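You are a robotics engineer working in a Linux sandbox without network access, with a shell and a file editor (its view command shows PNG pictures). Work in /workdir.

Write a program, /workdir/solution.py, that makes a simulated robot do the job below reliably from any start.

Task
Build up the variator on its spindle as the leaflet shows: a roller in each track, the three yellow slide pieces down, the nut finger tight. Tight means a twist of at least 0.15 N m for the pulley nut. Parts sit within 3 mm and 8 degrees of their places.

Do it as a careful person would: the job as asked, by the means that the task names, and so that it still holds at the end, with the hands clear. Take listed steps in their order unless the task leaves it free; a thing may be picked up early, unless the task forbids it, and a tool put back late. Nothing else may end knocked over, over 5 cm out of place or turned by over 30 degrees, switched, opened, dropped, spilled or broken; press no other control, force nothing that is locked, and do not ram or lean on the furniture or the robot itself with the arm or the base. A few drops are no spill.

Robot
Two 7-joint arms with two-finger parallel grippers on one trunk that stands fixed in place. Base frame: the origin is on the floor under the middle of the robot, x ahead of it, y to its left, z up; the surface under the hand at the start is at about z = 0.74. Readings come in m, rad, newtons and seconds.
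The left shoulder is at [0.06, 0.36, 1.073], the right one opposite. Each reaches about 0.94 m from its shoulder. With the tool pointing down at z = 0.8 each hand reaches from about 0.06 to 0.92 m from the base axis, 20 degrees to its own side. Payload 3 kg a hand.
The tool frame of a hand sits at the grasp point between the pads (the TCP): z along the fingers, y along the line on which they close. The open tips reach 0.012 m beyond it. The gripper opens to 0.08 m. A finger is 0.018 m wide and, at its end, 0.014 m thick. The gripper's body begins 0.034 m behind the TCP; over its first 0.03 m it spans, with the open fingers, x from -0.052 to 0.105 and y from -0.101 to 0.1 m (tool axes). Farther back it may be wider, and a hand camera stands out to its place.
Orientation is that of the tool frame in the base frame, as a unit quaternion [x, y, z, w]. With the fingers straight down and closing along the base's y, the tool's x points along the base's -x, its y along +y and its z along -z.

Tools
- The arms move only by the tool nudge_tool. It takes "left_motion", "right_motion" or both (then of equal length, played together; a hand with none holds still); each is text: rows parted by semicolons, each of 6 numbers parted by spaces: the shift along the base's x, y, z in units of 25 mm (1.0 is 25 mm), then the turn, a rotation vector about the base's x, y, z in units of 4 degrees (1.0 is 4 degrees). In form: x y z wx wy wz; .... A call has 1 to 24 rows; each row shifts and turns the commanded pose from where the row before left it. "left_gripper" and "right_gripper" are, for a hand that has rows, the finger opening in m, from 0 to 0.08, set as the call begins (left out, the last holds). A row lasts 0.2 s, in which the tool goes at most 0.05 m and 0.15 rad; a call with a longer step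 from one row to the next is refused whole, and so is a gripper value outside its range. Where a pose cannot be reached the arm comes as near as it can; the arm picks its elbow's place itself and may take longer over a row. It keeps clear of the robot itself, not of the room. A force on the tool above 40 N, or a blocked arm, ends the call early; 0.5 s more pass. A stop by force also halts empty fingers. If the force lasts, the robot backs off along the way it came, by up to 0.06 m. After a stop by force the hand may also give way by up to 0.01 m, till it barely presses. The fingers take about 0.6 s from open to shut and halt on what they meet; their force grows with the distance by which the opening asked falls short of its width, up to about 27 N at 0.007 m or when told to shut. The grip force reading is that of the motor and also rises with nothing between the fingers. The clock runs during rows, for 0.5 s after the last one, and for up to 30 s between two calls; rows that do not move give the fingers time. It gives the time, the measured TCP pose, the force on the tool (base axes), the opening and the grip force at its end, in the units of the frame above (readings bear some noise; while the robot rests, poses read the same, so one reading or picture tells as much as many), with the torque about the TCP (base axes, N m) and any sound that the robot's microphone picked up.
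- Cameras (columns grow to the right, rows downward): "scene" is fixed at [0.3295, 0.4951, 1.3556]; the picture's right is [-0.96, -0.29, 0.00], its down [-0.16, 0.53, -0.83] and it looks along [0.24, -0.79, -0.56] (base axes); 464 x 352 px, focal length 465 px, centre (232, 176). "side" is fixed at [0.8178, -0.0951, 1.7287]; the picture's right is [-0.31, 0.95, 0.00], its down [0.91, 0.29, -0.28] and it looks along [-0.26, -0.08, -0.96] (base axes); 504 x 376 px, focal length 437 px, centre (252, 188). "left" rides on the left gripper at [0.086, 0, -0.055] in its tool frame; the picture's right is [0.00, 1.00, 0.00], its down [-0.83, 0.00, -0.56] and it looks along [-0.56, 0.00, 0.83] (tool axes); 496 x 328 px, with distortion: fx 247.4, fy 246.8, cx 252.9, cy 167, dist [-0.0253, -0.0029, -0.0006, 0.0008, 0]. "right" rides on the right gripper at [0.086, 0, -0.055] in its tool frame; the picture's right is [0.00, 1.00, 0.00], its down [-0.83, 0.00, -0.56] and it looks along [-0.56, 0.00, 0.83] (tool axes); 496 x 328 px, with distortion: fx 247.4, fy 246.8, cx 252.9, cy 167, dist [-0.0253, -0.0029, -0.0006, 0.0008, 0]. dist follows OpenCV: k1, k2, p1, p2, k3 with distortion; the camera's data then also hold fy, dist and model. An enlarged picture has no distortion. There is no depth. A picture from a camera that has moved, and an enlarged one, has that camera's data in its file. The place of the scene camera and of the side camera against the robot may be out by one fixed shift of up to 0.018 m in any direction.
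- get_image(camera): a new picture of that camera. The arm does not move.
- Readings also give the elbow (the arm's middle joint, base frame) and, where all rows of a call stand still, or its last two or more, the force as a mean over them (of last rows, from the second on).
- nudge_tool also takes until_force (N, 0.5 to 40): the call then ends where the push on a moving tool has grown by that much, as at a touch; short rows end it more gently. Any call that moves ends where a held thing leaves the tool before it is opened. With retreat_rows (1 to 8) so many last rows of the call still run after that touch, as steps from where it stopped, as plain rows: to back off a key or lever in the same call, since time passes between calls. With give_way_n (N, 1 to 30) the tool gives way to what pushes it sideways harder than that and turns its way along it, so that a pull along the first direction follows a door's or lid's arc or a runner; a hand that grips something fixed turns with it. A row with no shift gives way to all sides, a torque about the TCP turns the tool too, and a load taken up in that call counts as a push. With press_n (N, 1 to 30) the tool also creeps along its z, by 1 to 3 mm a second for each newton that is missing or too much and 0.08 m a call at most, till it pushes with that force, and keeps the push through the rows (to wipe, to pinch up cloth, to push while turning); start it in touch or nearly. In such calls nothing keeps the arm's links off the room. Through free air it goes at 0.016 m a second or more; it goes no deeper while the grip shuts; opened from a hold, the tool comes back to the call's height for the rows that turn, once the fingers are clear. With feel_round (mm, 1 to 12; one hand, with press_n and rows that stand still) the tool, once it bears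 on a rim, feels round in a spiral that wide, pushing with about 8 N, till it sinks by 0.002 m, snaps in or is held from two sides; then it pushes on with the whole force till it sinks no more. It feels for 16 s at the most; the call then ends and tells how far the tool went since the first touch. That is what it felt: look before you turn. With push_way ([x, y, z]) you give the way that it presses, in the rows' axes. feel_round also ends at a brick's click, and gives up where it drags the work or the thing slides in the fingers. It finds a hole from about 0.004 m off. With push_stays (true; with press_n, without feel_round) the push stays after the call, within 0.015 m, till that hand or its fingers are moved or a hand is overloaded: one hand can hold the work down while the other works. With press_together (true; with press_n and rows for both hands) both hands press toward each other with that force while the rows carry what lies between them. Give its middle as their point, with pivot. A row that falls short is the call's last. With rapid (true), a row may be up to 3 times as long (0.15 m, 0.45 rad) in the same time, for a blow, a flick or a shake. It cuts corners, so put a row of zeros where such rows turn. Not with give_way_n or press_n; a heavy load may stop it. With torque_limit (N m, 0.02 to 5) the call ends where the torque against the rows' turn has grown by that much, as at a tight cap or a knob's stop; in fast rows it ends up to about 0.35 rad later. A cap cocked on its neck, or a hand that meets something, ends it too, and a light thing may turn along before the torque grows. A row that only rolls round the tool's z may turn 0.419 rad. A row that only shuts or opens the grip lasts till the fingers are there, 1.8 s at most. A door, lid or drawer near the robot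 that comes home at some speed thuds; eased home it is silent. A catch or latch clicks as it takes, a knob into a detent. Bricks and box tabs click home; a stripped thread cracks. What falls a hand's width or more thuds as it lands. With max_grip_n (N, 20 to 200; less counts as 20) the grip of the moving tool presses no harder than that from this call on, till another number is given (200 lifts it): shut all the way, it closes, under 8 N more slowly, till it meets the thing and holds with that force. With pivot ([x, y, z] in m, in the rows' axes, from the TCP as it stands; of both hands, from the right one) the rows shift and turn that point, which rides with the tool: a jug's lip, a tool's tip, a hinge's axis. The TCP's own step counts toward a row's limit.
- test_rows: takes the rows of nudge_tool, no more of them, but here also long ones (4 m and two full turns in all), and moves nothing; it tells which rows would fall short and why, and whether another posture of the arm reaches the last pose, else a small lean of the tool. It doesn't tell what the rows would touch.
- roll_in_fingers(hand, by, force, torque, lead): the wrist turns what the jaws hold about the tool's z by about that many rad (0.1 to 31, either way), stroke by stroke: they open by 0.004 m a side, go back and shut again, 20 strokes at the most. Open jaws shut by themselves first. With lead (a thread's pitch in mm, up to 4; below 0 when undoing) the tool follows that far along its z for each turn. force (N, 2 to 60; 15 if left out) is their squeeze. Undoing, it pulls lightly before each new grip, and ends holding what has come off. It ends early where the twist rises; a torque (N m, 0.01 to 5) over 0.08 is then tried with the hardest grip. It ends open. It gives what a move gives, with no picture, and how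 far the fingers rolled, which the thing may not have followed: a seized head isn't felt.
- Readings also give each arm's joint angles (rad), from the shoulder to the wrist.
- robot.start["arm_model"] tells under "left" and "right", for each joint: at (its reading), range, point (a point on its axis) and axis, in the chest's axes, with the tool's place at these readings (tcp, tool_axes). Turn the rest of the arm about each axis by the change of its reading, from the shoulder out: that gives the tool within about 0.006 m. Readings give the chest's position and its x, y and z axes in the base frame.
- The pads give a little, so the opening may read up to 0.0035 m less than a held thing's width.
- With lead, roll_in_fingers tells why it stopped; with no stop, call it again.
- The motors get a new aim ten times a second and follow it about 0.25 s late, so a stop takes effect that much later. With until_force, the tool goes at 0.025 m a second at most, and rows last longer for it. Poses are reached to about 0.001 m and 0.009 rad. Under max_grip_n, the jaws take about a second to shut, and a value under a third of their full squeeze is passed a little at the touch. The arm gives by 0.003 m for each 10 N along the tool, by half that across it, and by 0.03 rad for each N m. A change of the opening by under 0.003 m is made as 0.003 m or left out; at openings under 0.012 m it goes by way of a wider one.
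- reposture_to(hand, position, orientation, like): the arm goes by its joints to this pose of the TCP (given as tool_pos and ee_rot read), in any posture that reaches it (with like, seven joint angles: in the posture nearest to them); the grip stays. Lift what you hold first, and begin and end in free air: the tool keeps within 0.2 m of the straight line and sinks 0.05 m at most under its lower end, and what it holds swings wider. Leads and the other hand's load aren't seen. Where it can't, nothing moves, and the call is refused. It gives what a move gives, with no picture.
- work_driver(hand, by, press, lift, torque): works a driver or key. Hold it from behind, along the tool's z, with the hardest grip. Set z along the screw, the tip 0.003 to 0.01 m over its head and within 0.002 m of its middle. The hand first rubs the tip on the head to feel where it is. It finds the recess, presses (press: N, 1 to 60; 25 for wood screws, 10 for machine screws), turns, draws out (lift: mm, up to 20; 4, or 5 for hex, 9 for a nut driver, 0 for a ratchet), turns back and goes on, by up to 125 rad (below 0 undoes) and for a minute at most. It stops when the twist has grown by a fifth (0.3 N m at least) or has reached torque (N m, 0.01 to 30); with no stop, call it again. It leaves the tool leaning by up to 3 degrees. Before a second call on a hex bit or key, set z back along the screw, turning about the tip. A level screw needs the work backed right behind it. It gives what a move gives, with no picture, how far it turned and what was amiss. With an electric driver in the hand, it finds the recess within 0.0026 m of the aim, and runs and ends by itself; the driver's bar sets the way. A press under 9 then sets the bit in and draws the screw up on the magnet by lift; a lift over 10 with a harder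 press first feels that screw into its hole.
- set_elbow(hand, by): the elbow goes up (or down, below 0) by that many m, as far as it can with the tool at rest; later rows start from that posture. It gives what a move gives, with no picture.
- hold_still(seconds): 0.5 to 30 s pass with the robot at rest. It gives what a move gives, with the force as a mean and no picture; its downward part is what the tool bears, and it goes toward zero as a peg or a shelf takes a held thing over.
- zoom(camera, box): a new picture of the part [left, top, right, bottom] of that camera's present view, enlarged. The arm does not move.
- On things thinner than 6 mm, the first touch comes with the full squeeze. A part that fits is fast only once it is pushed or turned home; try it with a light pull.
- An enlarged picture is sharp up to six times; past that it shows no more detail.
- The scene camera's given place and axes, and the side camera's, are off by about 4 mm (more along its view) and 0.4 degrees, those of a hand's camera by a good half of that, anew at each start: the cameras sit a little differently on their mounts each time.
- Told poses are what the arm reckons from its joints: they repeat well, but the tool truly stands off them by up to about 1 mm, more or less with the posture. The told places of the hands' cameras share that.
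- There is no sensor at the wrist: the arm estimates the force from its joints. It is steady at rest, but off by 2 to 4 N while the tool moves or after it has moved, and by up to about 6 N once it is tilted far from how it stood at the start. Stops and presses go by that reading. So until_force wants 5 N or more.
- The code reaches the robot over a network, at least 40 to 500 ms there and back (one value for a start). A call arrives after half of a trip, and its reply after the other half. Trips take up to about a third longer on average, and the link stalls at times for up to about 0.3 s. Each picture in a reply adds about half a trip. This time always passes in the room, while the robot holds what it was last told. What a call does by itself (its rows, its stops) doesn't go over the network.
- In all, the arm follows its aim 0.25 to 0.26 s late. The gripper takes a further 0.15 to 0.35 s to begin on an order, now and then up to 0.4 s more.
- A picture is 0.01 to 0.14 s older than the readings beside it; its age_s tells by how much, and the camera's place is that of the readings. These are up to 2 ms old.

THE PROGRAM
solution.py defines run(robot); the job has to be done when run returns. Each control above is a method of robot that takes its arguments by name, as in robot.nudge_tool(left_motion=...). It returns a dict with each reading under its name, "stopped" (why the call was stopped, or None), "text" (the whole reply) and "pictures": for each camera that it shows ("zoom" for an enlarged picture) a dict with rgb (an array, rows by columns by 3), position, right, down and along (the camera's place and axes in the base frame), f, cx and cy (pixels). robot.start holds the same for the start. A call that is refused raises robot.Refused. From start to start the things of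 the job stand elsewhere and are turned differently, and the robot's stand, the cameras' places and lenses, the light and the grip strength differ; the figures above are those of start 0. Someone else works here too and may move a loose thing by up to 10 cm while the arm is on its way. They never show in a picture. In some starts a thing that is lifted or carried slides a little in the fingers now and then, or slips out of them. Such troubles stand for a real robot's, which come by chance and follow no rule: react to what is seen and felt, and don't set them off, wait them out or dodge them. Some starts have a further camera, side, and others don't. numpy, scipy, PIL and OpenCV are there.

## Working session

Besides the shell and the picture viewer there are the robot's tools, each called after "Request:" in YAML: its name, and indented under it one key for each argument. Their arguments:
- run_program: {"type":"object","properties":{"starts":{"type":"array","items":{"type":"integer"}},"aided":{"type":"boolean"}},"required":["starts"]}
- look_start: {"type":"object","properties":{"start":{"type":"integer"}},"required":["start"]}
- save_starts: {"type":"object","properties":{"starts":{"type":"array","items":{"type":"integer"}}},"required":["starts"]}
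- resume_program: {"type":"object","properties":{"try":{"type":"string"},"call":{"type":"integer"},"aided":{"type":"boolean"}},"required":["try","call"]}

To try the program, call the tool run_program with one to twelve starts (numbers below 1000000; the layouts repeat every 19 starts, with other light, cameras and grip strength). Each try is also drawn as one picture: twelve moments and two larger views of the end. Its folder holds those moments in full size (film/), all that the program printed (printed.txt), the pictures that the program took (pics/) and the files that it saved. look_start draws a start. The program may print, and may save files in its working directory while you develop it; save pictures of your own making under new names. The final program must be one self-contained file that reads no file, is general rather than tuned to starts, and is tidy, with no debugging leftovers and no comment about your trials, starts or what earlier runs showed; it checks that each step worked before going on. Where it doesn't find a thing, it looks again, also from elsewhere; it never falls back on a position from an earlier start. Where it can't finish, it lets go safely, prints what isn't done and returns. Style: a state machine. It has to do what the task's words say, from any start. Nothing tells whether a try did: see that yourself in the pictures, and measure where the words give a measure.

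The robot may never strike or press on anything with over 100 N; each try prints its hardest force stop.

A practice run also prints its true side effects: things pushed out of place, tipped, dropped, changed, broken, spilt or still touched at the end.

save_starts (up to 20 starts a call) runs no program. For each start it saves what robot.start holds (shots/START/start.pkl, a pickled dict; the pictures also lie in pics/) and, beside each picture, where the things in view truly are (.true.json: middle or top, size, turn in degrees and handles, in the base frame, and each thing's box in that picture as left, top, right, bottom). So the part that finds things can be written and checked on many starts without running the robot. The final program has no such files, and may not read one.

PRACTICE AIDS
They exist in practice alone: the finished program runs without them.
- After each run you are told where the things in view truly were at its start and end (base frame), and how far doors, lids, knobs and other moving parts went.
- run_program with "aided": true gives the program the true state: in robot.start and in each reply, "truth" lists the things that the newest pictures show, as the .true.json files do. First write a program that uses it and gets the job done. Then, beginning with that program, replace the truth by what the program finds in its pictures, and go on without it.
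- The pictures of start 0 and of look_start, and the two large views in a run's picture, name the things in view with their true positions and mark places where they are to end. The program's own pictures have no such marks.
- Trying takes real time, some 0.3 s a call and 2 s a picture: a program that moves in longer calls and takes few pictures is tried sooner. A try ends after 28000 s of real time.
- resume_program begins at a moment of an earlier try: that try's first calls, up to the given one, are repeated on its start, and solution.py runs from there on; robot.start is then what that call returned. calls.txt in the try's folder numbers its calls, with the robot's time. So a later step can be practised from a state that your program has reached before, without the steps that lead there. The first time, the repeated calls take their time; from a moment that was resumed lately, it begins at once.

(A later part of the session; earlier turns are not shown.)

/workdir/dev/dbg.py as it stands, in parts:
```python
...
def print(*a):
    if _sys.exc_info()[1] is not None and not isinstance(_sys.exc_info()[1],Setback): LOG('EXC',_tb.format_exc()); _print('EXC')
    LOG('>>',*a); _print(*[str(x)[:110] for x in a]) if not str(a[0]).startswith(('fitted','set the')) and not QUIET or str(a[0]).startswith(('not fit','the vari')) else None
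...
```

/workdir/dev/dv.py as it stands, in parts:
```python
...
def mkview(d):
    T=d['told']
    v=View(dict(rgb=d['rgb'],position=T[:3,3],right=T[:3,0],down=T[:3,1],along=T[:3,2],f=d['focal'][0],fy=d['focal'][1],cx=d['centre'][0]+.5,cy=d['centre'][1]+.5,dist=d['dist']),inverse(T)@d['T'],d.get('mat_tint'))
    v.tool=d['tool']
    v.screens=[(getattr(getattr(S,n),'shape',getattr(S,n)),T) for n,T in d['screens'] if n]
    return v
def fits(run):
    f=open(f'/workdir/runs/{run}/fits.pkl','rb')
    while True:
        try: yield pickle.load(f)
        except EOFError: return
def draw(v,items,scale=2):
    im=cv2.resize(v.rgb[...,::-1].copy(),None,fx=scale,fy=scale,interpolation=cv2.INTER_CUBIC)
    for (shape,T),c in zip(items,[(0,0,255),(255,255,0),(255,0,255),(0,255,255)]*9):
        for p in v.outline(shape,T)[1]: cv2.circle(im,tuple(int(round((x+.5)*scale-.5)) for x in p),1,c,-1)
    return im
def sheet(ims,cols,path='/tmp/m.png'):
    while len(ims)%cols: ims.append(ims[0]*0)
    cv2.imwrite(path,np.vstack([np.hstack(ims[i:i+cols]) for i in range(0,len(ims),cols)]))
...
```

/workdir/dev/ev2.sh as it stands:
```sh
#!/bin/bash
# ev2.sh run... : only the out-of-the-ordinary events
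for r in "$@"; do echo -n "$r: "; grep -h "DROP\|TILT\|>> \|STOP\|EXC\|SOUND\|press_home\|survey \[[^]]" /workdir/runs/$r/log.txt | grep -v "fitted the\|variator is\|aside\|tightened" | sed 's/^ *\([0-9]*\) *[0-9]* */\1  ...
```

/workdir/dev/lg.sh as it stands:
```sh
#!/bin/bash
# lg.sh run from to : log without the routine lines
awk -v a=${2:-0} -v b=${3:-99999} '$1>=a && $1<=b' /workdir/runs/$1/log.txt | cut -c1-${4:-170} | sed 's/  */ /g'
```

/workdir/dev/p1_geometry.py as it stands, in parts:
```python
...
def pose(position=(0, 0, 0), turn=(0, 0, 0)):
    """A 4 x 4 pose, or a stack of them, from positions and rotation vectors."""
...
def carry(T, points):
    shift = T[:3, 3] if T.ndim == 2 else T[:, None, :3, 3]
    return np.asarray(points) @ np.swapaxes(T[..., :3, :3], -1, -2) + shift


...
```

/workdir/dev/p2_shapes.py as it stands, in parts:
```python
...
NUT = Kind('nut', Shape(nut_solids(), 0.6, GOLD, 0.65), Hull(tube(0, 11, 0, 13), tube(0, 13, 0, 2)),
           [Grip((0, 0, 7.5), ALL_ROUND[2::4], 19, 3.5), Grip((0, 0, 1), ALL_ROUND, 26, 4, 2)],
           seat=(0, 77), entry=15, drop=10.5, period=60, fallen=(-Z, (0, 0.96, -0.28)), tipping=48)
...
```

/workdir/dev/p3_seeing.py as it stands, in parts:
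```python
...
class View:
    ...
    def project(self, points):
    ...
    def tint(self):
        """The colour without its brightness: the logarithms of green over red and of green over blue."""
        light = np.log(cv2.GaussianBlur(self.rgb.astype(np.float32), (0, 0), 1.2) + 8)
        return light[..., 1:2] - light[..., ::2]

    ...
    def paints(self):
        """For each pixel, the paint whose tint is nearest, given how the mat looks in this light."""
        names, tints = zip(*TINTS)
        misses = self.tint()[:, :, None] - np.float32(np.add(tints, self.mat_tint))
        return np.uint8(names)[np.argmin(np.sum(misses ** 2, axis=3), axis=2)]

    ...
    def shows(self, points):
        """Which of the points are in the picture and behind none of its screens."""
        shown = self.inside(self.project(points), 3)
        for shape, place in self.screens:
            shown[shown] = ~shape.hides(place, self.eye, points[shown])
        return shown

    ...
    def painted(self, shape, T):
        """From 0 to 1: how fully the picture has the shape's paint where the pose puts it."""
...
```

Request:
run_program:
  starts: [64,65,66,67,68,69,70,71,72,73,74,75]

```text
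start 64: the program ran to its end; ended at 1013 s after 487 calls; force stops 0; side effects: none; picture: runs/045_start64/film.png
truly, at the start (base frame, m): pulley boss middle [0.411, -0.23, 0.755], turned -143.0 degrees; sliding sheave middle [0.661, -0.434, 0.76], turned 134.0 degrees; roller weight middle [0.709, -0.186, 0.749], turned -87.0 degrees; roller weight middle [0.584, -0.122, 0.749], turned 72.0 degrees; roller weight middle [0.563, -0.201, 0.749], turned -31.0 degrees; roller weight middle [0.481, -0.174, 0.749], turned -109.0 degrees; roller weight middle [0.473, -0.12, 0.749], turned 83.0 degrees; roller weight middle [0.702, -0.113, 0.749], turned 110.0 degrees; ramp plate middle [0.474, -0.481, 0.756], turned -177.0 degrees; slide piece middle [0.667, -0.212, 0.748], turned 126.0 degrees; slide piece middle [0.665, -0.278, 0.748], turned 10.0 degrees; slide piece middle [0.473, -0.249, 0.748], turned -2.0 degrees; pulley washer middle [0.703, -0.256, 0.748], turned -91.0 degrees; pulley nut middle [0.397, -0.166, 0.747], turned -76.0 degrees; steel plate middle [0.44, 0.017, 0.751], turned -90.0 degrees; clutch bolt middle [0.528, 0.123, 0.755], turned -90.0 degrees
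truly, at the end (base frame, m): pulley boss middle [0.584, -0.285, 0.785], turned -113.0 degrees; sliding sheave middle [0.584, -0.285, 0.79], turned 149.0 degrees; roller weight middle [0.585, -0.257, 0.79], turned -91.0 degrees; roller weight middle [0.608, -0.299, 0.79], turned -31.0 degrees; roller weight middle [0.583, -0.312, 0.79], turned -91.0 degrees; roller weight middle [0.609, -0.272, 0.79], turned 28.0 degrees; roller weight middle [0.559, -0.298, 0.79], turned 29.0 degrees; roller weight middle [0.56, -0.27, 0.79], turned 148.0 degrees; ramp plate middle [0.583, -0.285, 0.807], turned 148.0 degrees; slide piece middle [0.607, -0.247, 0.804], turned 58.0 degrees; slide piece middle [0.539, -0.284, 0.804], turned 178.0 degrees; slide piece middle [0.604, -0.324, 0.804], turned -61.0 degrees; pulley washer middle [0.583, -0.285, 0.815], turned -168.0 degrees; pulley nut middle [0.583, -0.285, 0.823], turned -43.0 degrees; friction plate middle [0.441, 0.243, 0.752], turned -90.0 degrees; leaflet middle [0.892, -0.275, 0.873], turned -88.0 degrees
the variator is built up and the nut is tight

start 65: the program ran to its end; ended at 970 s after 415 calls; force stops 0; side effects: none; picture: runs/045_start65/film.png
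truly, at the start (base frame, m): pulley boss middle [0.756, -0.143, 0.755], turned -60.0 degrees; sliding sheave middle [0.67, -0.514, 0.76], turned 133.0 degrees; roller weight middle [0.53, -0.183, 0.749], turned 109.0 degrees; roller weight middle [0.45, -0.275, 0.749], turned 25.0 degrees; roller weight middle [0.614, -0.218, 0.749], turned 90.0 degrees; roller weight middle [0.756, -0.344, 0.749], turned -14.0 degrees; roller weight middle [0.489, -0.366, 0.749], turned 134.0 degrees; roller weight middle [0.531, -0.26, 0.749], turned -80.0 degrees; ramp plate middle [0.491, -0.537, 0.747], turned 70.0 degrees; slide piece middle [0.802, -0.236, 0.748], turned -153.0 degrees; slide piece middle [0.539, -0.329, 0.748], turned -21.0 degrees; slide piece middle [0.722, -0.309, 0.748], turned 48.0 degrees; pulley washer middle [0.731, -0.235, 0.741], turned -119.0 degrees; pulley nut middle [0.457, -0.171, 0.747], turned 145.0 degrees; steel plate middle [0.49, 0.017, 0.751], turned -90.0 degrees; release bearing middle [0.49, 0.127, 0.745], turned -90.0 degrees
truly, at the end (base frame, m): pulley boss middle [0.633, -0.285, 0.785], turned -51.0 degrees; sliding sheave middle [0.633, -0.285, 0.79], turned 149.0 degrees; roller weight middle [0.634, -0.257, 0.79], turned 89.0 degrees; roller weight middle [0.658, -0.272, 0.79], turned 29.0 degrees; roller weight middle [0.609, -0.299, 0.79], turned 29.0 degrees; roller weight middle [0.657, -0.3, 0.79], turned -31.0 degrees; roller weight middle [0.633, -0.313, 0.79], turned 89.0 degrees; roller weight middle [0.609, -0.271, 0.79], turned 149.0 degrees; ramp plate middle [0.633, -0.285, 0.807], turned 149.0 degrees; slide piece middle [0.589, -0.284, 0.804], turned 179.0 degrees; slide piece middle [0.654, -0.323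, 0.804], turned -62.0 degrees; slide piece middle [0.656, -0.247, 0.804], turned 59.0 degrees; pulley washer middle [0.633, -0.285, 0.815], turned 75.0 degrees; pulley nut middle [0.633, -0.285, 0.823], turned 132.0 degrees; steel plate middle [0.615, 0.017, 0.751], turned -90.0 degrees; leaflet middle [0.954, -0.352, 0.873], turned -86.0 degrees
the variator is built up and the nut is tight

start 66: the program ran to its end; ended at 793 s after 424 calls; force stops 0; side effects: none; picture: runs/045_start66/film.png
truly, at the start (base frame, m): pulley boss middle [0.523, -0.103, 0.755], turned -99.0 degrees; sliding sheave middle [0.55, -0.338, 0.76], turned -100.0 degrees; roller weight middle [0.311, -0.004, 0.749], turned -86.0 degrees; roller weight middle [0.387, -0.199, 0.749], turned -61.0 degrees; roller weight middle [0.679, -0.217, 0.749], turned -53.0 degrees; roller weight middle [0.399, -0.133, 0.749], turned 124.0 degrees; roller weight middle [0.631, -0.108, 0.749], turned -38.0 degrees; roller weight middle [0.304, -0.165, 0.749], turned 84.0 degrees; ramp plate middle [0.324, -0.281, 0.754], turned 86.0 degrees; slide piece middle [0.394, -0.007, 0.748], turned 168.0 degrees; slide piece middle [0.638, 0.007, 0.748], turned -54.0 degrees; slide piece middle [0.653, -0.308, 0.748], turned -25.0 degrees; pulley washer middle [0.574, -0.222, 0.741], turned -71.0 degrees; pulley nut middle [0.639, -0.063, 0.747], turned 57.0 degrees; steel plate middle [0.465, 0.117, 0.751], turned -90.0 degrees; steel plate middle [0.34, 0.117, 0.751], turned -90.0 degrees
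truly, at the end (base frame, m): pulley boss middle [0.483, -0.185, 0.785], turned -115.0 degrees; sliding sheave middle [0.483, -0.185, 0.79], turned 30.0 degrees; roller weight middle [0.482, -0.157, 0.79], turned -90.0 degrees; roller weight middle [0.507, -0.199, 0.79], turned -30.0 degrees; roller weight middle [0.483, -0.214, 0.79], turned -90.0 degrees; roller weight middle [0.458, -0.171, 0.79], turned 150.0 degrees; roller weight middle [0.507, -0.171, 0.79], turned 30.0 degrees; roller weight middle [0.459, -0.2, 0.79], turned 30.0 degrees; ramp plate middle [0.483, -0.185, 0.807], turned 29.0 degrees; slide piece middle [0.438, -0.185, 0.804], turned -180.0 degrees; slide piece middle [0.505, -0.147, 0.804], turned 60.0 degrees; slide piece middle [0.504, -0.223, 0.804], turned -60.0 degrees; pulley washer middle [0.483, -0.185, 0.815], turned -102.0 degrees; pulley nut middle [0.483, -0.185, 0.823], turned 102.0 degrees; friction plate middle [0.341, 0.343, 0.752], turned -90.0 degrees; release bearing middle [0.34, 0.227, 0.745], turned -90.0 degrees
the variator is built up and the nut is tight

start 67: the program ran to its end; ended at 1062 s after 500 calls; force stops 0; side effects: none; picture: runs/045_start67/film.png
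truly, at the start (base frame, m): pulley boss middle [0.3, -0.263, 0.755], turned -4.0 degrees; sliding sheave middle [0.591, -0.353, 0.76], turned -46.0 degrees; roller weight middle [0.352, -0.21, 0.749], turned -98.0 degrees; roller weight middle [0.442, -0.305, 0.749], turned 73.0 degrees; roller weight middle [0.334, -0.043, 0.749], turned -24.0 degrees; roller weight middle [0.561, -0.091, 0.749], turned 59.0 degrees; roller weight middle [0.372, -0.095, 0.749], turned 25.0 degrees; roller weight middle [0.317, 0.011, 0.749], turned 151.0 degrees; ramp plate middle [0.365, -0.452, 0.747], turned -167.0 degrees; slide piece middle [0.624, -0.199, 0.748], turned 50.0 degrees; slide piece middle [0.278, -0.161, 0.748], turned 70.0 degrees; slide piece middle [0.545, -0.228, 0.748], turned 74.0 degrees; pulley washer middle [0.588, -0.143, 0.741], turned -104.0 degrees; pulley nut middle [0.398, -0.047, 0.747], turned 25.0 degrees; steel plate middle [0.59, 0.117, 0.751], turned -90.0 degrees; steel plate middle [0.465, 0.117, 0.751], turned -90.0 degrees
truly, at the end (base frame, m): sliding sheave middle [0.483, -0.184, 0.79], turned 27.0 degrees; roller weight middle [0.459, -0.169, 0.79], turned -33.0 degrees; roller weight middle [0.485, -0.156, 0.79], turned 87.0 degrees; roller weight middle [0.506, -0.199, 0.79], turned -33.0 degrees; roller weight middle [0.507, -0.172, 0.79], turned 27.0 degrees; roller weight middle [0.458, -0.197, 0.79], turned 27.0 degrees; roller weight middle [0.482, -0.213, 0.79], turned 87.0 degrees; ramp plate middle [0.483, -0.185, 0.807], turned -93.0 degrees; slide piece middle [0.507, -0.147, 0.804], turned 57.0 degrees; slide piece middle [0.503, -0.224, 0.804], turned -63.0 degrees; slide piece middle [0.439, -0.182, 0.804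], turned 177.0 degrees; pulley washer middle [0.483, -0.185, 0.815], turned 25.0 degrees; pulley nut middle [0.483, -0.185, 0.823], turned 41.0 degrees; friction plate middle [0.341, 0.343, 0.752], turned -90.0 degrees; release bearing middle [0.34, 0.227, 0.745], turned -90.0 degrees; steel plate middle [0.34, 0.117, 0.751], turned -90.0 degrees
the variator is built up and the nut is tight

start 68: the program ran to its end; ended at 934 s after 452 calls; force stops 0; side effects: none; picture: runs/045_start68/film.png
truly, at the start (base frame, m): pulley boss middle [0.471, -0.404, 0.757], turned 180.0 degrees; sliding sheave middle [0.664, -0.462, 0.76], turned -159.0 degrees; roller weight middle [0.712, -0.154, 0.749], turned 146.0 degrees; roller weight middle [0.678, -0.346, 0.749], turned 158.0 degrees; roller weight middle [0.49, -0.229, 0.749], turned 34.0 degrees; roller weight middle [0.445, -0.269, 0.749], turned -142.0 degrees; roller weight middle [0.533, -0.191, 0.749], turned 62.0 degrees; roller weight middle [0.735, -0.075, 0.749], turned -143.0 degrees; ramp plate middle [0.421, -0.495, 0.754], turned -176.0 degrees; slide piece middle [0.488, -0.169, 0.748], turned -4.0 degrees; slide piece middle [0.493, -0.303, 0.748], turned -128.0 degrees; slide piece middle [0.4, -0.071, 0.748], turned 161.0 degrees; pulley washer middle [0.728, -0.195, 0.741], turned -96.0 degrees; pulley nut middle [0.725, -0.326, 0.747], turned -80.0 degrees; steel plate middle [0.44, 0.017, 0.751], turned -90.0 degrees; steel plate middle [0.565, 0.017, 0.751], turned -90.0 degrees
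truly, at the end (base frame, m): pulley boss middle [0.583, -0.285, 0.785], turned -94.0 degrees; sliding sheave middle [0.583, -0.285, 0.79], turned -88.0 degrees; roller weight middle [0.607, -0.297, 0.79], turned 152.0 degrees; roller weight middle [0.558, -0.271, 0.79], turned 152.0 degrees; roller weight middle [0.584, -0.312, 0.79], turned -88.0 degrees; roller weight middle [0.607, -0.27, 0.79], turned -148.0 degrees; roller weight middle [0.559, -0.299, 0.79], turned 32.0 degrees; roller weight middle [0.582, -0.256, 0.79], turned -88.0 degrees; ramp plate middle [0.583, -0.285, 0.807], turned -88.0 degrees; slide piece middle [0.606, -0.322, 0.804], turned -58.0 degrees; slide piece middle [0.603, -0.246, 0.804], turned 62.0 degrees; slide piece middle [0.539, -0.286, 0.804], turned -178.0 degrees; pulley washer middle [0.583, -0.284, 0.815], turned -100.0 degrees; pulley nut middle [0.583, -0.285, 0.823], turned -39.0 degrees; friction plate middle [0.441, 0.243, 0.752], turned -90.0 degrees; lifter plate middle [0.438, 0.354, 0.753], turned -90.0 degrees
the variator is built up and the nut is tight

start 69: the program ran to its end; ended at 958 s after 417 calls; force stops 0; side effects: none; picture: runs/045_start69/film.png
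truly, at the start (base frame, m): pulley boss middle [0.463, -0.004, 0.755], turned 12.0 degrees; sliding sheave middle [0.69, -0.358, 0.76], turned 118.0 degrees; roller weight middle [0.507, -0.085, 0.749], turned -119.0 degrees; roller weight middle [0.401, -0.152, 0.749], turned 135.0 degrees; roller weight middle [0.759, -0.059, 0.749], turned -9.0 degrees; roller weight middle [0.709, -0.064, 0.749], turned -40.0 degrees; roller weight middle [0.662, -0.246, 0.749], turned -26.0 degrees; roller weight middle [0.628, -0.1, 0.749], turned 170.0 degrees; ramp plate middle [0.503, -0.412, 0.753], turned 1.0 degrees; slide piece middle [0.385, -0.31, 0.748], turned 82.0 degrees; slide piece middle [0.481, -0.25, 0.748], turned -121.0 degrees; slide piece middle [0.454, -0.07, 0.748], turned -37.0 degrees; pulley washer middle [0.713, -0.17, 0.749], turned -94.0 degrees; pulley nut middle [0.557, -0.303, 0.747], turned 159.0 degrees; steel plate middle [0.44, 0.117, 0.751], turned -90.0 degrees; steel plate middle [0.565, 0.117, 0.751], turned -90.0 degrees
truly, at the end (base frame, m): pulley boss middle [0.583, -0.185, 0.785], turned 41.0 degrees; sliding sheave middle [0.583, -0.185, 0.79], turned 148.0 degrees; roller weight middle [0.559, -0.198, 0.79], turned -152.0 degrees; roller weight middle [0.607, -0.172, 0.79], turned -150.0 degrees; roller weight middle [0.607, -0.199, 0.79], turned -32.0 degrees; roller weight middle [0.582, -0.212, 0.79], turned -92.0 degrees; roller weight middle [0.559, -0.17, 0.79], turned -32.0 degrees; roller weight middle [0.584, -0.157, 0.79], turned -92.0 degrees; ramp plate middle [0.583, -0.185, 0.807], turned 27.0 degrees; slide piece middle [0.539, -0.183, 0.804], turned 178.0 degrees; slide piece middle [0.606, -0.148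, 0.804], turned 58.0 degrees; slide piece middle [0.603, -0.224, 0.804], turned -62.0 degrees; pulley washer middle [0.583, -0.185, 0.815], turned -64.0 degrees; pulley nut middle [0.583, -0.185, 0.823], turned 102.0 degrees; leaflet middle [0.894, -0.193, 0.873], turned -89.0 degrees; friction plate middle [0.441, 0.343, 0.752], turned -90.0 degrees
the variator is built up and the nut is tight

start 70: the program ran to its end; ended at 919 s after 387 calls; force stops 0; side effects: none; picture: runs/045_start70/film.png
truly, at the start (base frame, m): pulley boss middle [0.329, -0.067, 0.755], turned 171.0 degrees; sliding sheave middle [0.59, -0.376, 0.76], turned -60.0 degrees; roller weight middle [0.585, -0.103, 0.749], turned -142.0 degrees; roller weight middle [0.354, -0.022, 0.749], turned 79.0 degrees; roller weight middle [0.632, -0.045, 0.749], turned 149.0 degrees; roller weight middle [0.64, -0.217, 0.749], turned -162.0 degrees; roller weight middle [0.491, -0.1, 0.749], turned -135.0 degrees; roller weight middle [0.392, -0.017, 0.749], turned -131.0 degrees; ramp plate middle [0.413, -0.281, 0.754], turned -139.0 degrees; slide piece middle [0.433, 0.014, 0.748], turned -93.0 degrees; slide piece middle [0.309, -0.195, 0.748], turned 28.0 degrees; slide piece middle [0.313, -0.108, 0.748], turned 9.0 degrees; pulley washer middle [0.583, -0.229, 0.741], turned -118.0 degrees; pulley nut middle [0.36, -0.152, 0.747], turned -23.0 degrees; steel plate middle [0.59, 0.117, 0.751], turned -90.0 degrees; clutch bolt middle [0.578, 0.223, 0.755], turned -90.0 degrees
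truly, at the end (base frame, m): pulley boss middle [0.483, -0.185, 0.785], turned 120.0 degrees; sliding sheave middle [0.483, -0.185, 0.79], turned -91.0 degrees; roller weight middle [0.482, -0.213, 0.79], turned -91.0 degrees; roller weight middle [0.507, -0.172, 0.79], turned 29.0 degrees; roller weight middle [0.507, -0.199, 0.79], turned 149.0 degrees; roller weight middle [0.483, -0.157, 0.79], turned -91.0 degrees; roller weight middle [0.459, -0.17, 0.79], turned -31.0 degrees; roller weight middle [0.458, -0.199, 0.79], turned -151.0 degrees; ramp plate middle [0.483, -0.185, 0.807], turned 149.0 degrees; slide piece middle [0.438, -0.184, 0.804], turned 179.0 degrees; slide piece middle [0.505, -0.147, 0.804], turned 59.0 degrees; slide piece middle [0.504, -0.224, 0.804], turned -61.0 degrees; pulley washer middle [0.482, -0.185, 0.815], turned 73.0 degrees; pulley nut middle [0.483, -0.185, 0.823], turned -17.0 degrees; steel plate middle [0.34, 0.117, 0.751], turned -90.0 degrees; steel plate middle [0.465, 0.117, 0.751], turned -90.0 degrees
the variator is built up and the nut is tight

start 71: the program ran to its end; ended at 878 s after 461 calls; force stops 0; side effects: none; picture: runs/045_start71/film.png
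truly, at the start (base frame, m): pulley boss middle [0.359, -0.271, 0.755], turned -116.0 degrees; sliding sheave middle [0.636, -0.444, 0.76], turned 166.0 degrees; roller weight middle [0.391, -0.218, 0.749], turned 138.0 degrees; roller weight middle [0.695, -0.317, 0.749], turned 18.0 degrees; roller weight middle [0.674, -0.073, 0.749], turned 57.0 degrees; roller weight middle [0.571, -0.159, 0.749], turned 91.0 degrees; roller weight middle [0.429, -0.028, 0.749], turned 13.0 degrees; roller weight middle [0.439, -0.138, 0.749], turned -148.0 degrees; ramp plate middle [0.484, -0.477, 0.747], turned 13.0 degrees; slide piece middle [0.669, -0.229, 0.748], turned -46.0 degrees; slide piece middle [0.414, -0.289, 0.748], turned 98.0 degrees; slide piece middle [0.51, -0.129, 0.748], turned 102.0 degrees; pulley washer middle [0.616, -0.336, 0.741], turned -60.0 degrees; pulley nut middle [0.425, -0.077, 0.747], turned 42.0 degrees; steel plate middle [0.39, 0.067, 0.751], turned -90.0 degrees; steel plate middle [0.515, 0.067, 0.751], turned -90.0 degrees
truly, at the end (base frame, m): pulley boss middle [0.533, -0.234, 0.785], turned -136.0 degrees; sliding sheave middle [0.533, -0.234, 0.79], turned -92.0 degrees; roller weight middle [0.557, -0.249, 0.79], turned 148.0 degrees; roller weight middle [0.558, -0.221, 0.79], turned 28.0 degrees; roller weight middle [0.534, -0.207, 0.79], turned 88.0 degrees; roller weight middle [0.533, -0.262, 0.79], turned 88.0 degrees; roller weight middle [0.509, -0.219, 0.79], turned -32.0 degrees; roller weight middle [0.508, -0.248, 0.79], turned 27.0 degrees; ramp plate middle [0.533, -0.235, 0.807], turned 27.0 degrees; slide piece middle [0.554, -0.274, 0.804], turned -62.0 degrees; slide piece middle [0.557, -0.197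, 0.804], turned 58.0 degrees; slide piece middle [0.489, -0.233, 0.804], turned 178.0 degrees; pulley washer middle [0.534, -0.235, 0.815], turned 155.0 degrees; pulley nut middle [0.533, -0.235, 0.823], turned -20.0 degrees; friction plate middle [0.391, 0.293, 0.752], turned -90.0 degrees; release bearing middle [0.39, 0.177, 0.745], turned -90.0 degrees
the variator is built up and the nut is tight

start 72: the program ran to its end; ended at 848 s after 451 calls; force stops 0; side effects: none; picture: runs/045_start72/film.png
truly, at the start (base frame, m): pulley boss middle [0.403, -0.539, 0.755], turned -23.0 degrees; sliding sheave middle [0.547, -0.506, 0.76], turned -65.0 degrees; roller weight middle [0.301, -0.25, 0.749], turned -46.0 degrees; roller weight middle [0.39, -0.134, 0.749], turned 91.0 degrees; roller weight middle [0.627, -0.194, 0.749], turned -7.0 degrees; roller weight middle [0.66, -0.157, 0.749], turned -114.0 degrees; roller weight middle [0.391, -0.192, 0.749], turned 115.0 degrees; roller weight middle [0.312, -0.084, 0.749], turned 137.0 degrees; ramp plate middle [0.391, -0.411, 0.757], turned -10.0 degrees; slide piece middle [0.65, -0.262, 0.748], turned 166.0 degrees; slide piece middle [0.374, -0.296, 0.748], turned 96.0 degrees; slide piece middle [0.552, -0.196, 0.748], turned -3.0 degrees; pulley washer middle [0.603, -0.272, 0.751], turned -118.0 degrees; pulley nut middle [0.503, -0.395, 0.747], turned 4.0 degrees; steel plate middle [0.59, 0.017, 0.751], turned -90.0 degrees; steel plate middle [0.465, 0.017, 0.751], turned -90.0 degrees
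truly, at the end (base frame, m): pulley boss middle [0.483, -0.285, 0.785], turned 113.0 degrees; sliding sheave middle [0.483, -0.285, 0.79], turned 29.0 degrees; roller weight middle [0.483, -0.313, 0.79], turned 89.0 degrees; roller weight middle [0.483, -0.257, 0.79], turned 89.0 degrees; roller weight middle [0.507, -0.3, 0.79], turned -31.0 degrees; roller weight middle [0.509, -0.272, 0.79], turned -151.0 degrees; roller weight middle [0.46, -0.271, 0.79], turned 149.0 degrees; ramp plate middle [0.483, -0.285, 0.807], turned 149.0 degrees; slide piece middle [0.505, -0.324, 0.804], turned -61.0 degrees; slide piece middle [0.439, -0.285, 0.804], turned 179.0 degrees; slide piece middle [0.506, -0.248, 0.804], turned 59.0 degrees; pulley washer middle [0.484, -0.285, 0.815], turned 53.0 degrees; pulley nut middle [0.483, -0.285, 0.823], turned -103.0 degrees; friction plate middle [0.341, 0.243, 0.752], turned -90.0 degrees; lifter plate middle [0.338, 0.354, 0.753], turned -90.0 degrees; release bearing middle [0.34, 0.127, 0.745], turned -90.0 degrees
the variator is built up and the nut is tight

start 73: the program ran to its end; ended at 1433 s after 739 calls; force stops 0; side effects: none; picture: runs/045_start73/film.png
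truly, at the start (base frame, m): pulley boss middle [0.428, -0.186, 0.755], turned -175.0 degrees; sliding sheave middle [0.608, -0.389, 0.76], turned 21.0 degrees; roller weight middle [0.475, -0.157, 0.749], turned -23.0 degrees; roller weight middle [0.752, -0.082, 0.749], turned 92.0 degrees; roller weight middle [0.663, -0.245, 0.749], turned 10.0 degrees; roller weight middle [0.429, -0.116, 0.749], turned 15.0 degrees; roller weight middle [0.782, 0.03, 0.749], turned 174.0 degrees; roller weight middle [0.583, -0.279, 0.749], turned -37.0 degrees; ramp plate middle [0.448, -0.441, 0.747], turned -74.0 degrees; slide piece middle [0.479, -0.008, 0.748], turned -135.0 degrees; slide piece middle [0.389, -0.241, 0.748], turned 92.0 degrees; slide piece middle [0.56, 0.037, 0.748], turned -32.0 degrees; pulley washer middle [0.688, -0.117, 0.741], turned -99.0 degrees; pulley nut middle [0.724, -0.23, 0.747], turned 79.0 degrees; clutch bolt middle [0.528, 0.223, 0.755], turned -90.0 degrees; clutch bolt middle [0.578, 0.223, 0.755], turned -90.0 degrees
truly, at the end (base frame, m): pulley boss middle [0.583, -0.185, 0.785], turned 173.0 degrees; sliding sheave middle [0.583, -0.185, 0.79], turned 147.0 degrees; roller weight middle [0.585, -0.158, 0.79], turned -93.0 degrees; roller weight middle [0.582, -0.213, 0.79], turned 87.0 degrees; roller weight middle [0.559, -0.198, 0.79], turned 26.0 degrees; roller weight middle [0.607, -0.201, 0.79], turned -33.0 degrees; roller weight middle [0.608, -0.173, 0.79], turned -153.0 degrees; roller weight middle [0.56, -0.17, 0.79], turned -33.0 degrees; ramp plate middle [0.583, -0.185, 0.807], turned 26.0 degrees; slide piece middle [0.539, -0.183, 0.804], turned 177.0 degrees; slide piece middle [0.603, -0.225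, 0.804], turned -63.0 degrees; slide piece middle [0.608, -0.149, 0.804], turned 57.0 degrees; pulley washer middle [0.583, -0.185, 0.815], turned 86.0 degrees; pulley nut middle [0.583, -0.185, 0.823], turned 164.0 degrees; friction plate middle [0.441, 0.343, 0.752], turned -90.0 degrees; release bearing middle [0.44, 0.227, 0.745], turned -90.0 degrees
the variator is built up and the nut is tight

start 74: the program ran to its end; ended at 1088 s after 491 calls; force stops 0; side effects: none; picture: runs/045_start74/film.png
truly, at the start (base frame, m): pulley boss middle [0.656, -0.128, 0.755], turned 152.0 degrees; sliding sheave middle [0.685, -0.298, 0.76], turned 114.0 degrees; roller weight middle [0.403, -0.173, 0.749], turned -62.0 degrees; roller weight middle [0.392, -0.235, 0.749], turned -12.0 degrees; roller weight middle [0.454, -0.231, 0.749], turned -79.0 degrees; roller weight middle [0.382, -0.011, 0.749], turned 154.0 degrees; roller weight middle [0.585, -0.262, 0.749], turned 13.0 degrees; roller weight middle [0.492, -0.022, 0.749], turned -128.0 degrees; ramp plate middle [0.419, -0.389, 0.754], turned -56.0 degrees; slide piece middle [0.524, -0.096, 0.748], turned -158.0 degrees; slide piece middle [0.479, -0.182, 0.748], turned -62.0 degrees; slide piece middle [0.489, -0.231, 0.748], turned 31.0 degrees; pulley washer middle [0.722, -0.17, 0.747], turned -88.0 degrees; pulley nut middle [0.757, -0.049, 0.747], turned 77.0 degrees; steel plate middle [0.44, 0.117, 0.751], turned -90.0 degrees; steel plate middle [0.565, 0.117, 0.751], turned -90.0 degrees
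truly, at the end (base frame, m): pulley boss middle [0.583, -0.185, 0.785], turned 157.0 degrees; sliding sheave middle [0.583, -0.185, 0.79], turned 148.0 degrees; roller weight middle [0.584, -0.157, 0.79], turned -92.0 degrees; roller weight middle [0.607, -0.2, 0.79], turned -32.0 degrees; roller weight middle [0.559, -0.17, 0.79], turned 147.0 degrees; roller weight middle [0.582, -0.213, 0.79], turned 88.0 degrees; roller weight middle [0.559, -0.198, 0.79], turned -152.0 degrees; roller weight middle [0.608, -0.172, 0.79], turned -152.0 degrees; ramp plate middle [0.583, -0.185, 0.807], turned 27.0 degrees; slide piece middle [0.539, -0.183, 0.804], turned 178.0 degrees; slide piece middle [0.603, -0.224, 0.804], turned -63.0 degrees; slide piece middle [0.607, -0.148, 0.804], turned 58.0 degrees; pulley washer middle [0.583, -0.185, 0.815], turned -62.0 degrees; pulley nut middle [0.583, -0.185, 0.823], turned 98.0 degrees; friction plate middle [0.441, 0.343, 0.752], turned -90.0 degrees; release bearing middle [0.44, 0.227, 0.745], turned -90.0 degrees
the variator is built up and the nut is tight

start 75: the program ran to its end; ended at 883 s after 398 calls; force stops 0; side effects: none; picture: runs/045_start75/film.png
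truly, at the start (base frame, m): pulley boss middle [0.554, -0.22, 0.755], turned 2.0 degrees; sliding sheave middle [0.737, -0.349, 0.76], turned -18.0 degrees; roller weight middle [0.515, -0.103, 0.749], turned -102.0 degrees; roller weight middle [0.476, -0.141, 0.749], turned 21.0 degrees; roller weight middle [0.441, -0.052, 0.749], turned 69.0 degrees; roller weight middle [0.449, -0.239, 0.749], turned -142.0 degrees; roller weight middle [0.803, -0.054, 0.749], turned -89.0 degrees; roller weight middle [0.495, 0.018, 0.749], turned -74.0 degrees; ramp plate middle [0.519, -0.39, 0.755], turned 105.0 degrees; slide piece middle [0.465, -0.093, 0.748], turned -168.0 degrees; slide piece middle [0.744, -0.215, 0.748], turned -167.0 degrees; slide piece middle [0.487, -0.271, 0.748], turned 71.0 degrees; pulley washer middle [0.749, -0.157, 0.748], turned -75.0 degrees; pulley nut middle [0.755, 0.032, 0.747], turned -105.0 degrees; steel plate middle [0.49, 0.117, 0.751], turned -90.0 degrees; release bearing middle [0.49, 0.227, 0.745], turned -90.0 degrees
truly, at the end (base frame, m): pulley boss middle [0.633, -0.185, 0.785], turned 30.0 degrees; sliding sheave middle [0.633, -0.185, 0.79], turned -93.0 degrees; roller weight middle [0.608, -0.197, 0.79], turned -153.0 degrees; roller weight middle [0.657, -0.171, 0.79], turned 27.0 degrees; roller weight middle [0.656, -0.199, 0.79], turned -33.0 degrees; roller weight middle [0.609, -0.169, 0.79], turned -33.0 degrees; roller weight middle [0.631, -0.212, 0.79], turned 87.0 degrees; roller weight middle [0.634, -0.156, 0.79], turned -92.0 degrees; ramp plate middle [0.633, -0.185, 0.807], turned -93.0 degrees; slide piece middle [0.588, -0.182, 0.804], turned 177.0 degrees; slide piece middle [0.653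, -0.224, 0.804], turned -63.0 degrees; slide piece middle [0.657, -0.148, 0.804], turned 57.0 degrees; pulley washer middle [0.632, -0.185, 0.815], turned 173.0 degrees; pulley nut middle [0.633, -0.185, 0.823], turned -78.0 degrees; steel plate middle [0.615, 0.117, 0.751], turned -90.0 degrees; leaflet middle [0.957, -0.14, 0.873], turned -95.0 degrees
the variator is built up and the nut is tight
```

```bash
cd /workdir/dev; ./ev2.sh $(cd ../runs; ls -d 045_*); grep -c "fitted the roller" ../runs/045_start72/log.txt; grep "sits roller" ../runs/045_start72/log.txt | tail -6 | cut -c1-90; grep "sits boss" ../runs/045_start67/log.txt
```

```text
045_start64: 221 fit: part left fingers|294 survey ['roller']| aside=4 rolls=3 turns=1
045_start65:  aside=4 rolls=3 turns=1
045_start66: 280 fit: roller sits 4.6 mm and 1 degrees off| aside=4 rolls=3 turns=1
045_start67: 419 approach: roller is not where it was|503 check: roller does not sit right|508 choose press_home | aside=6 rolls=3 turns=1
045_start68: 483 lift: part left fingers|598 slide piece stopped 4.6 mm above its seat| aside=3 rolls=3 turns=1
045_start69: 521 fit: part left fingers|522 STOP reposture_to stopped (right hand): held thing left tool; commanded pose is now measured one|522 recover: stopped (right hand): held thing left tool; commanded pose is now measured one| aside=3 rolls=3 turns=1
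045_start70:  aside=1 rolls=3 turns=1
045_start71: 183 fit: part left fingers|518 take: slide piece is not between fingers| aside=5 rolls=3 turns=1
045_start72:  aside=6 rolls=3 turns=1
045_start73: 144 approach: sliding sheave is not where it was|496 fit: part left fingers|749 fit: part left fingers|816 survey ['slide piece']|997 fit: part left fingers|1047 survey ['nut']|1058 approach: nut is not where it was|1123 survey ['nut']|1165 survey ['nut']| aside=3 rolls=3 turns=1
045_start74: 361 take: roller is not between fingers| aside=6 rolls=3 turns=1
045_start75:  aside=2 rolls=3 turns=1
6
   414   98   sits roller True 0.79 [ 0.2 -0.5  0.2  0.1 -0.2]
   414   98   sits roller True 0.79 [0.5 0.7 0.1 1.1 0.5]
   414   99   sits roller True 0.84 [ 0.1 -0.1  0.1  0.2 -0.2]
   414   99   sits roller True 0.77 [-0.3 -0.5  0.2  0.3  0. ]
   414  100   sits roller True 0.74 [ 0.2 -0.   0.   0.2 -0. ]
   414  100   sits roller True 0.8 [ 0.4 -0.3  0.1  0.6  0.1]
   154   52   sits boss True 0.73 [-0.6 -0.3 -0.3  0.1  0.1]
```

```bash
cd /workdir/dev; ./lg.sh 045_start73 990 1215 260 | grep -v "looks \(boss\|washer\|slide\|ramp\|slid\)" | awk '!($3=="looks" && $5<0.3)'; echo; ./lg.sh 045_start73 745 870 260 | awk '!($3=="looks" && $5<0.3)' | head -14; echo; grep "survey" ../runs/045_start64/log.txt | cut -c1-700 | sed 's/  */ /g' | tail -2
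```

```text
 990 228 in hand True 0.78 [-0.5 -0.7 -0.6 -0.1 -0. -0.1]
 992 228 taken 18.5
 997 228 >> fit: the part left the fingers
 1002 229 sits nut False 0.0 [-3.1 -0.3 0.1 1.5 23.3]
 1013 233 looks nut 0.45 True
 1047 235 survey ['nut'] [('nut', 692, -179, 747, 33, 180, 0.25)]
 1047 237 choose approach ('nut', 83, 'fetch', [696.0, -177.0, 760.0], 'yaw', -154, 'lean', 25)
 1058 238 >> approach: the nut is not where it was
 1073 242 looks nut 0.45 True
 1085 245 looks nut 0.4 True
 1097 247 looks nut 0.37 True
 1105 250 looks nut 0.36 True
 1114 254 looks nut 0.42 True
 1123 255 sits nut False 0.0 [ 0.8 3.1 -4.5 5.3 1.1]
 1123 255 survey ['nut'] []
 1123 255 choose survey 
 1132 259 looks nut 0.46 True
 1165 261 survey ['nut'] [('nut', 692, -179, 747, -24, 180, 0.21)]
 1165 263 choose approach ('nut', 87, 'fetch', [695.0, -175.0, 760.0], 'yaw', 55, 'lean', 35)
 1174 264 looks nut 0.35 True
 1174 266 approach approach [ 692.5 -178.9 753.3 166.5 -68.4 0. ] True ('nut', 84, 'fetch', [696.0, -179.0, 761.0], 'yaw', -180, 'lean', 20)
 1182 267 looks nut 0.3 True
 1182 269 approach approach [ 692.1 -181.5 753.3 84.8 158.8 0. ] True ('nut', 90, 'fetch', [695.0, -176.0, 759.0], 'yaw', 64, 'lean', 40)
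 1190 270 looks nut 0.4 True
 1190 272 approach take [ 692.7 -178.5 753.3 -156.5 -88.9 -0. ] True ('nut', 82, 'fetch', [696.0, -179.0, 761.0], 'yaw', 179, 'lean', 20)
 1204 272 in hand True 0.29 [ -1.5 -0.3 -1.4 0.1 -17.6 -1.6]
 1206 272 taken 24.0
 1209 272 in hand True 0.32 [ -2.3 2.8 -1.8 -0.3 -16.5 1.2]

 749 187 >> fit: the part left the fingers
 751 187 sits slide piece False 0.0 [ 0.8 -4.8 0.5 2.6 -0.4]
 754 189 looks slide piece 0.69 True
 754 194 looks washer 0.69 True
 754 199 looks washer 0.34 False
 779 204 looks slide piece 0.41 True
 779 205 looks nut 0.72 True
 779 207 looks washer 0.65 True
 816 209 survey ['slide piece'] [('slide', 572, 53, 748, 172, 180, 0.38), ('nut', 727, -231, 747, -11, 0, 0.72), ('washe', 690, -118, 742, -1, 0, 0.65)]
 816 210 choose approach ('slide piece', 89, 'fetch', [570.0, 49.0, 754.0], 'yaw', 68, 'lean', 25)
 823 211 looks slide piece 0.68 True
 823 212 approach take [571.5 53.5 755.3 148.7 101.5 0. ] True ('slide piece', 86, 'fetch', [570.0, 50.0, 754.0], 'yaw', 69, 'lean', 25)
 835 212 creep True [-0.6 -1. 4.5 0. -0. -0. ] [-3.3 0.2 1.9]
 835 213 in hand True 0.77 [-0.7 0.2 -0.4 0.5 7.7 0.9]

 86 46 survey [] [('ramp ', 474, -482, 756, 93, 10, 0.63), ('slidi', 661, -435, 759, 44, 0, 0.6), ('rolle', 585, -122, 749, 71, 0, 0.53), ('rolle', 563, -201, 749, 150, 0, 0.58), ('rolle', 473, -120, 749, 83, 0, 0.56), ('rolle', 482, -175, 749, 71, 0, 0.54), ('nut', 397, -165, 746, 14, 0, 0.68), ('slide', 666, -278, 747, 11, 0, 0.73), ('slide', 668, -213, 747, 127, 0, 0.67), ('slide', 473, -249, 747, -2, 0, 0.66), ('boss', 411, -230, 754, 0, 0, 0.66), ('rolle', 703, -113, 749, 109, 0, 0.62), ('rolle', 710, -187, 749, 92, 0, 0.61), ('washe', 705, -257, 745, 0, 30, 0.73)]
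 294 102 survey ['roller'] [('ramp ', 474, -482, 755, 93, 10, 0.64), ('rolle', 510, -26, 749, 76, 0, 0.63), ('rolle', 585, -122, 749, 71, 0, 0.51), ('rolle', 563, -201, 749, 150, 0, 0.59), ('rolle', 457, -187, 746, 75, 90, 0.26), ('nut', 397, -165, 746, 14, 0, 0.69), ('slide', 668, -213, 747, 126, 0, 0.67), ('slide', 473, -249, 747, -2, 0, 0.67), ('rolle', 703, -113, 749, 110, 0, 0.6), ('rolle', 710, -187, 749, 92, 0, 0.62), ('slide', 665, -278, 747, 11, 0, 0.72), ('washe', 725, -345, 741, 0, 0, 0.66)]
```

```bash
cd /workdir/dev; cat > /tmp/a6.py <<'EOF'
from dv import *
ims=[]
for t,name,T,score,ok,d in fits('045_start73'):
    if name=='nut rec' and round(t) in (1013,1058,1182,1190):
        v=mkview(d); 
        if round(t)!=1058 and score<0.25: continue
        U=pose((0.6925,-0.179,0.7533),(np.pi,0,0)) if round(t)==1058 else T
        pts=carry(U,NUT.shape.inside); px=np.round(v.project(pts[v.shows(pts)])).astype(int)
        print(round(t),round(score,2),'painted',round(v.painted(NUT.shape,U),2),np.bincount(v.paints[px[:,1],px[:,0]],minlength=5),np.percentile(v.tint()[px[:,1],px[:,0]]-v.mat_tint,[10,50,90],axis=0).round(2).tolist())
        ims.append(draw(v,[(NUT.shape,T)],1)); 
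        ims.append(np.uint8([(60,90,60),(150,150,150),(0,255,0),(0,220,255),(40,90,160)])[v.paints])
sheet([cv2.resize(i,None,fx=.6,fy=.6) for i in ims],4)
EOF
PYTHONPATH=.:$PYTHONPATH python3 /tmp/a6.py
```

```text
1013 0.45 painted 1.0 [10  0  0 86  0] [[-0.31, 0.12], [-0.28, 0.24], [-0.17, 0.31]]
1058 0.25 painted 0.67 [ 5  0  0 42 49] [[-0.41, 0.18], [-0.35, 0.23], [-0.27, 0.28]]
1182 0.3 painted 1.0 [18  0  0 64 14] [[-0.39, 0.04], [-0.28, 0.26], [-0.03, 0.35]]
1190 0.4 painted 1.0 [ 0  0  0 96  0] [[-0.34, 0.23], [-0.28, 0.35], [-0.23, 0.42]]
```

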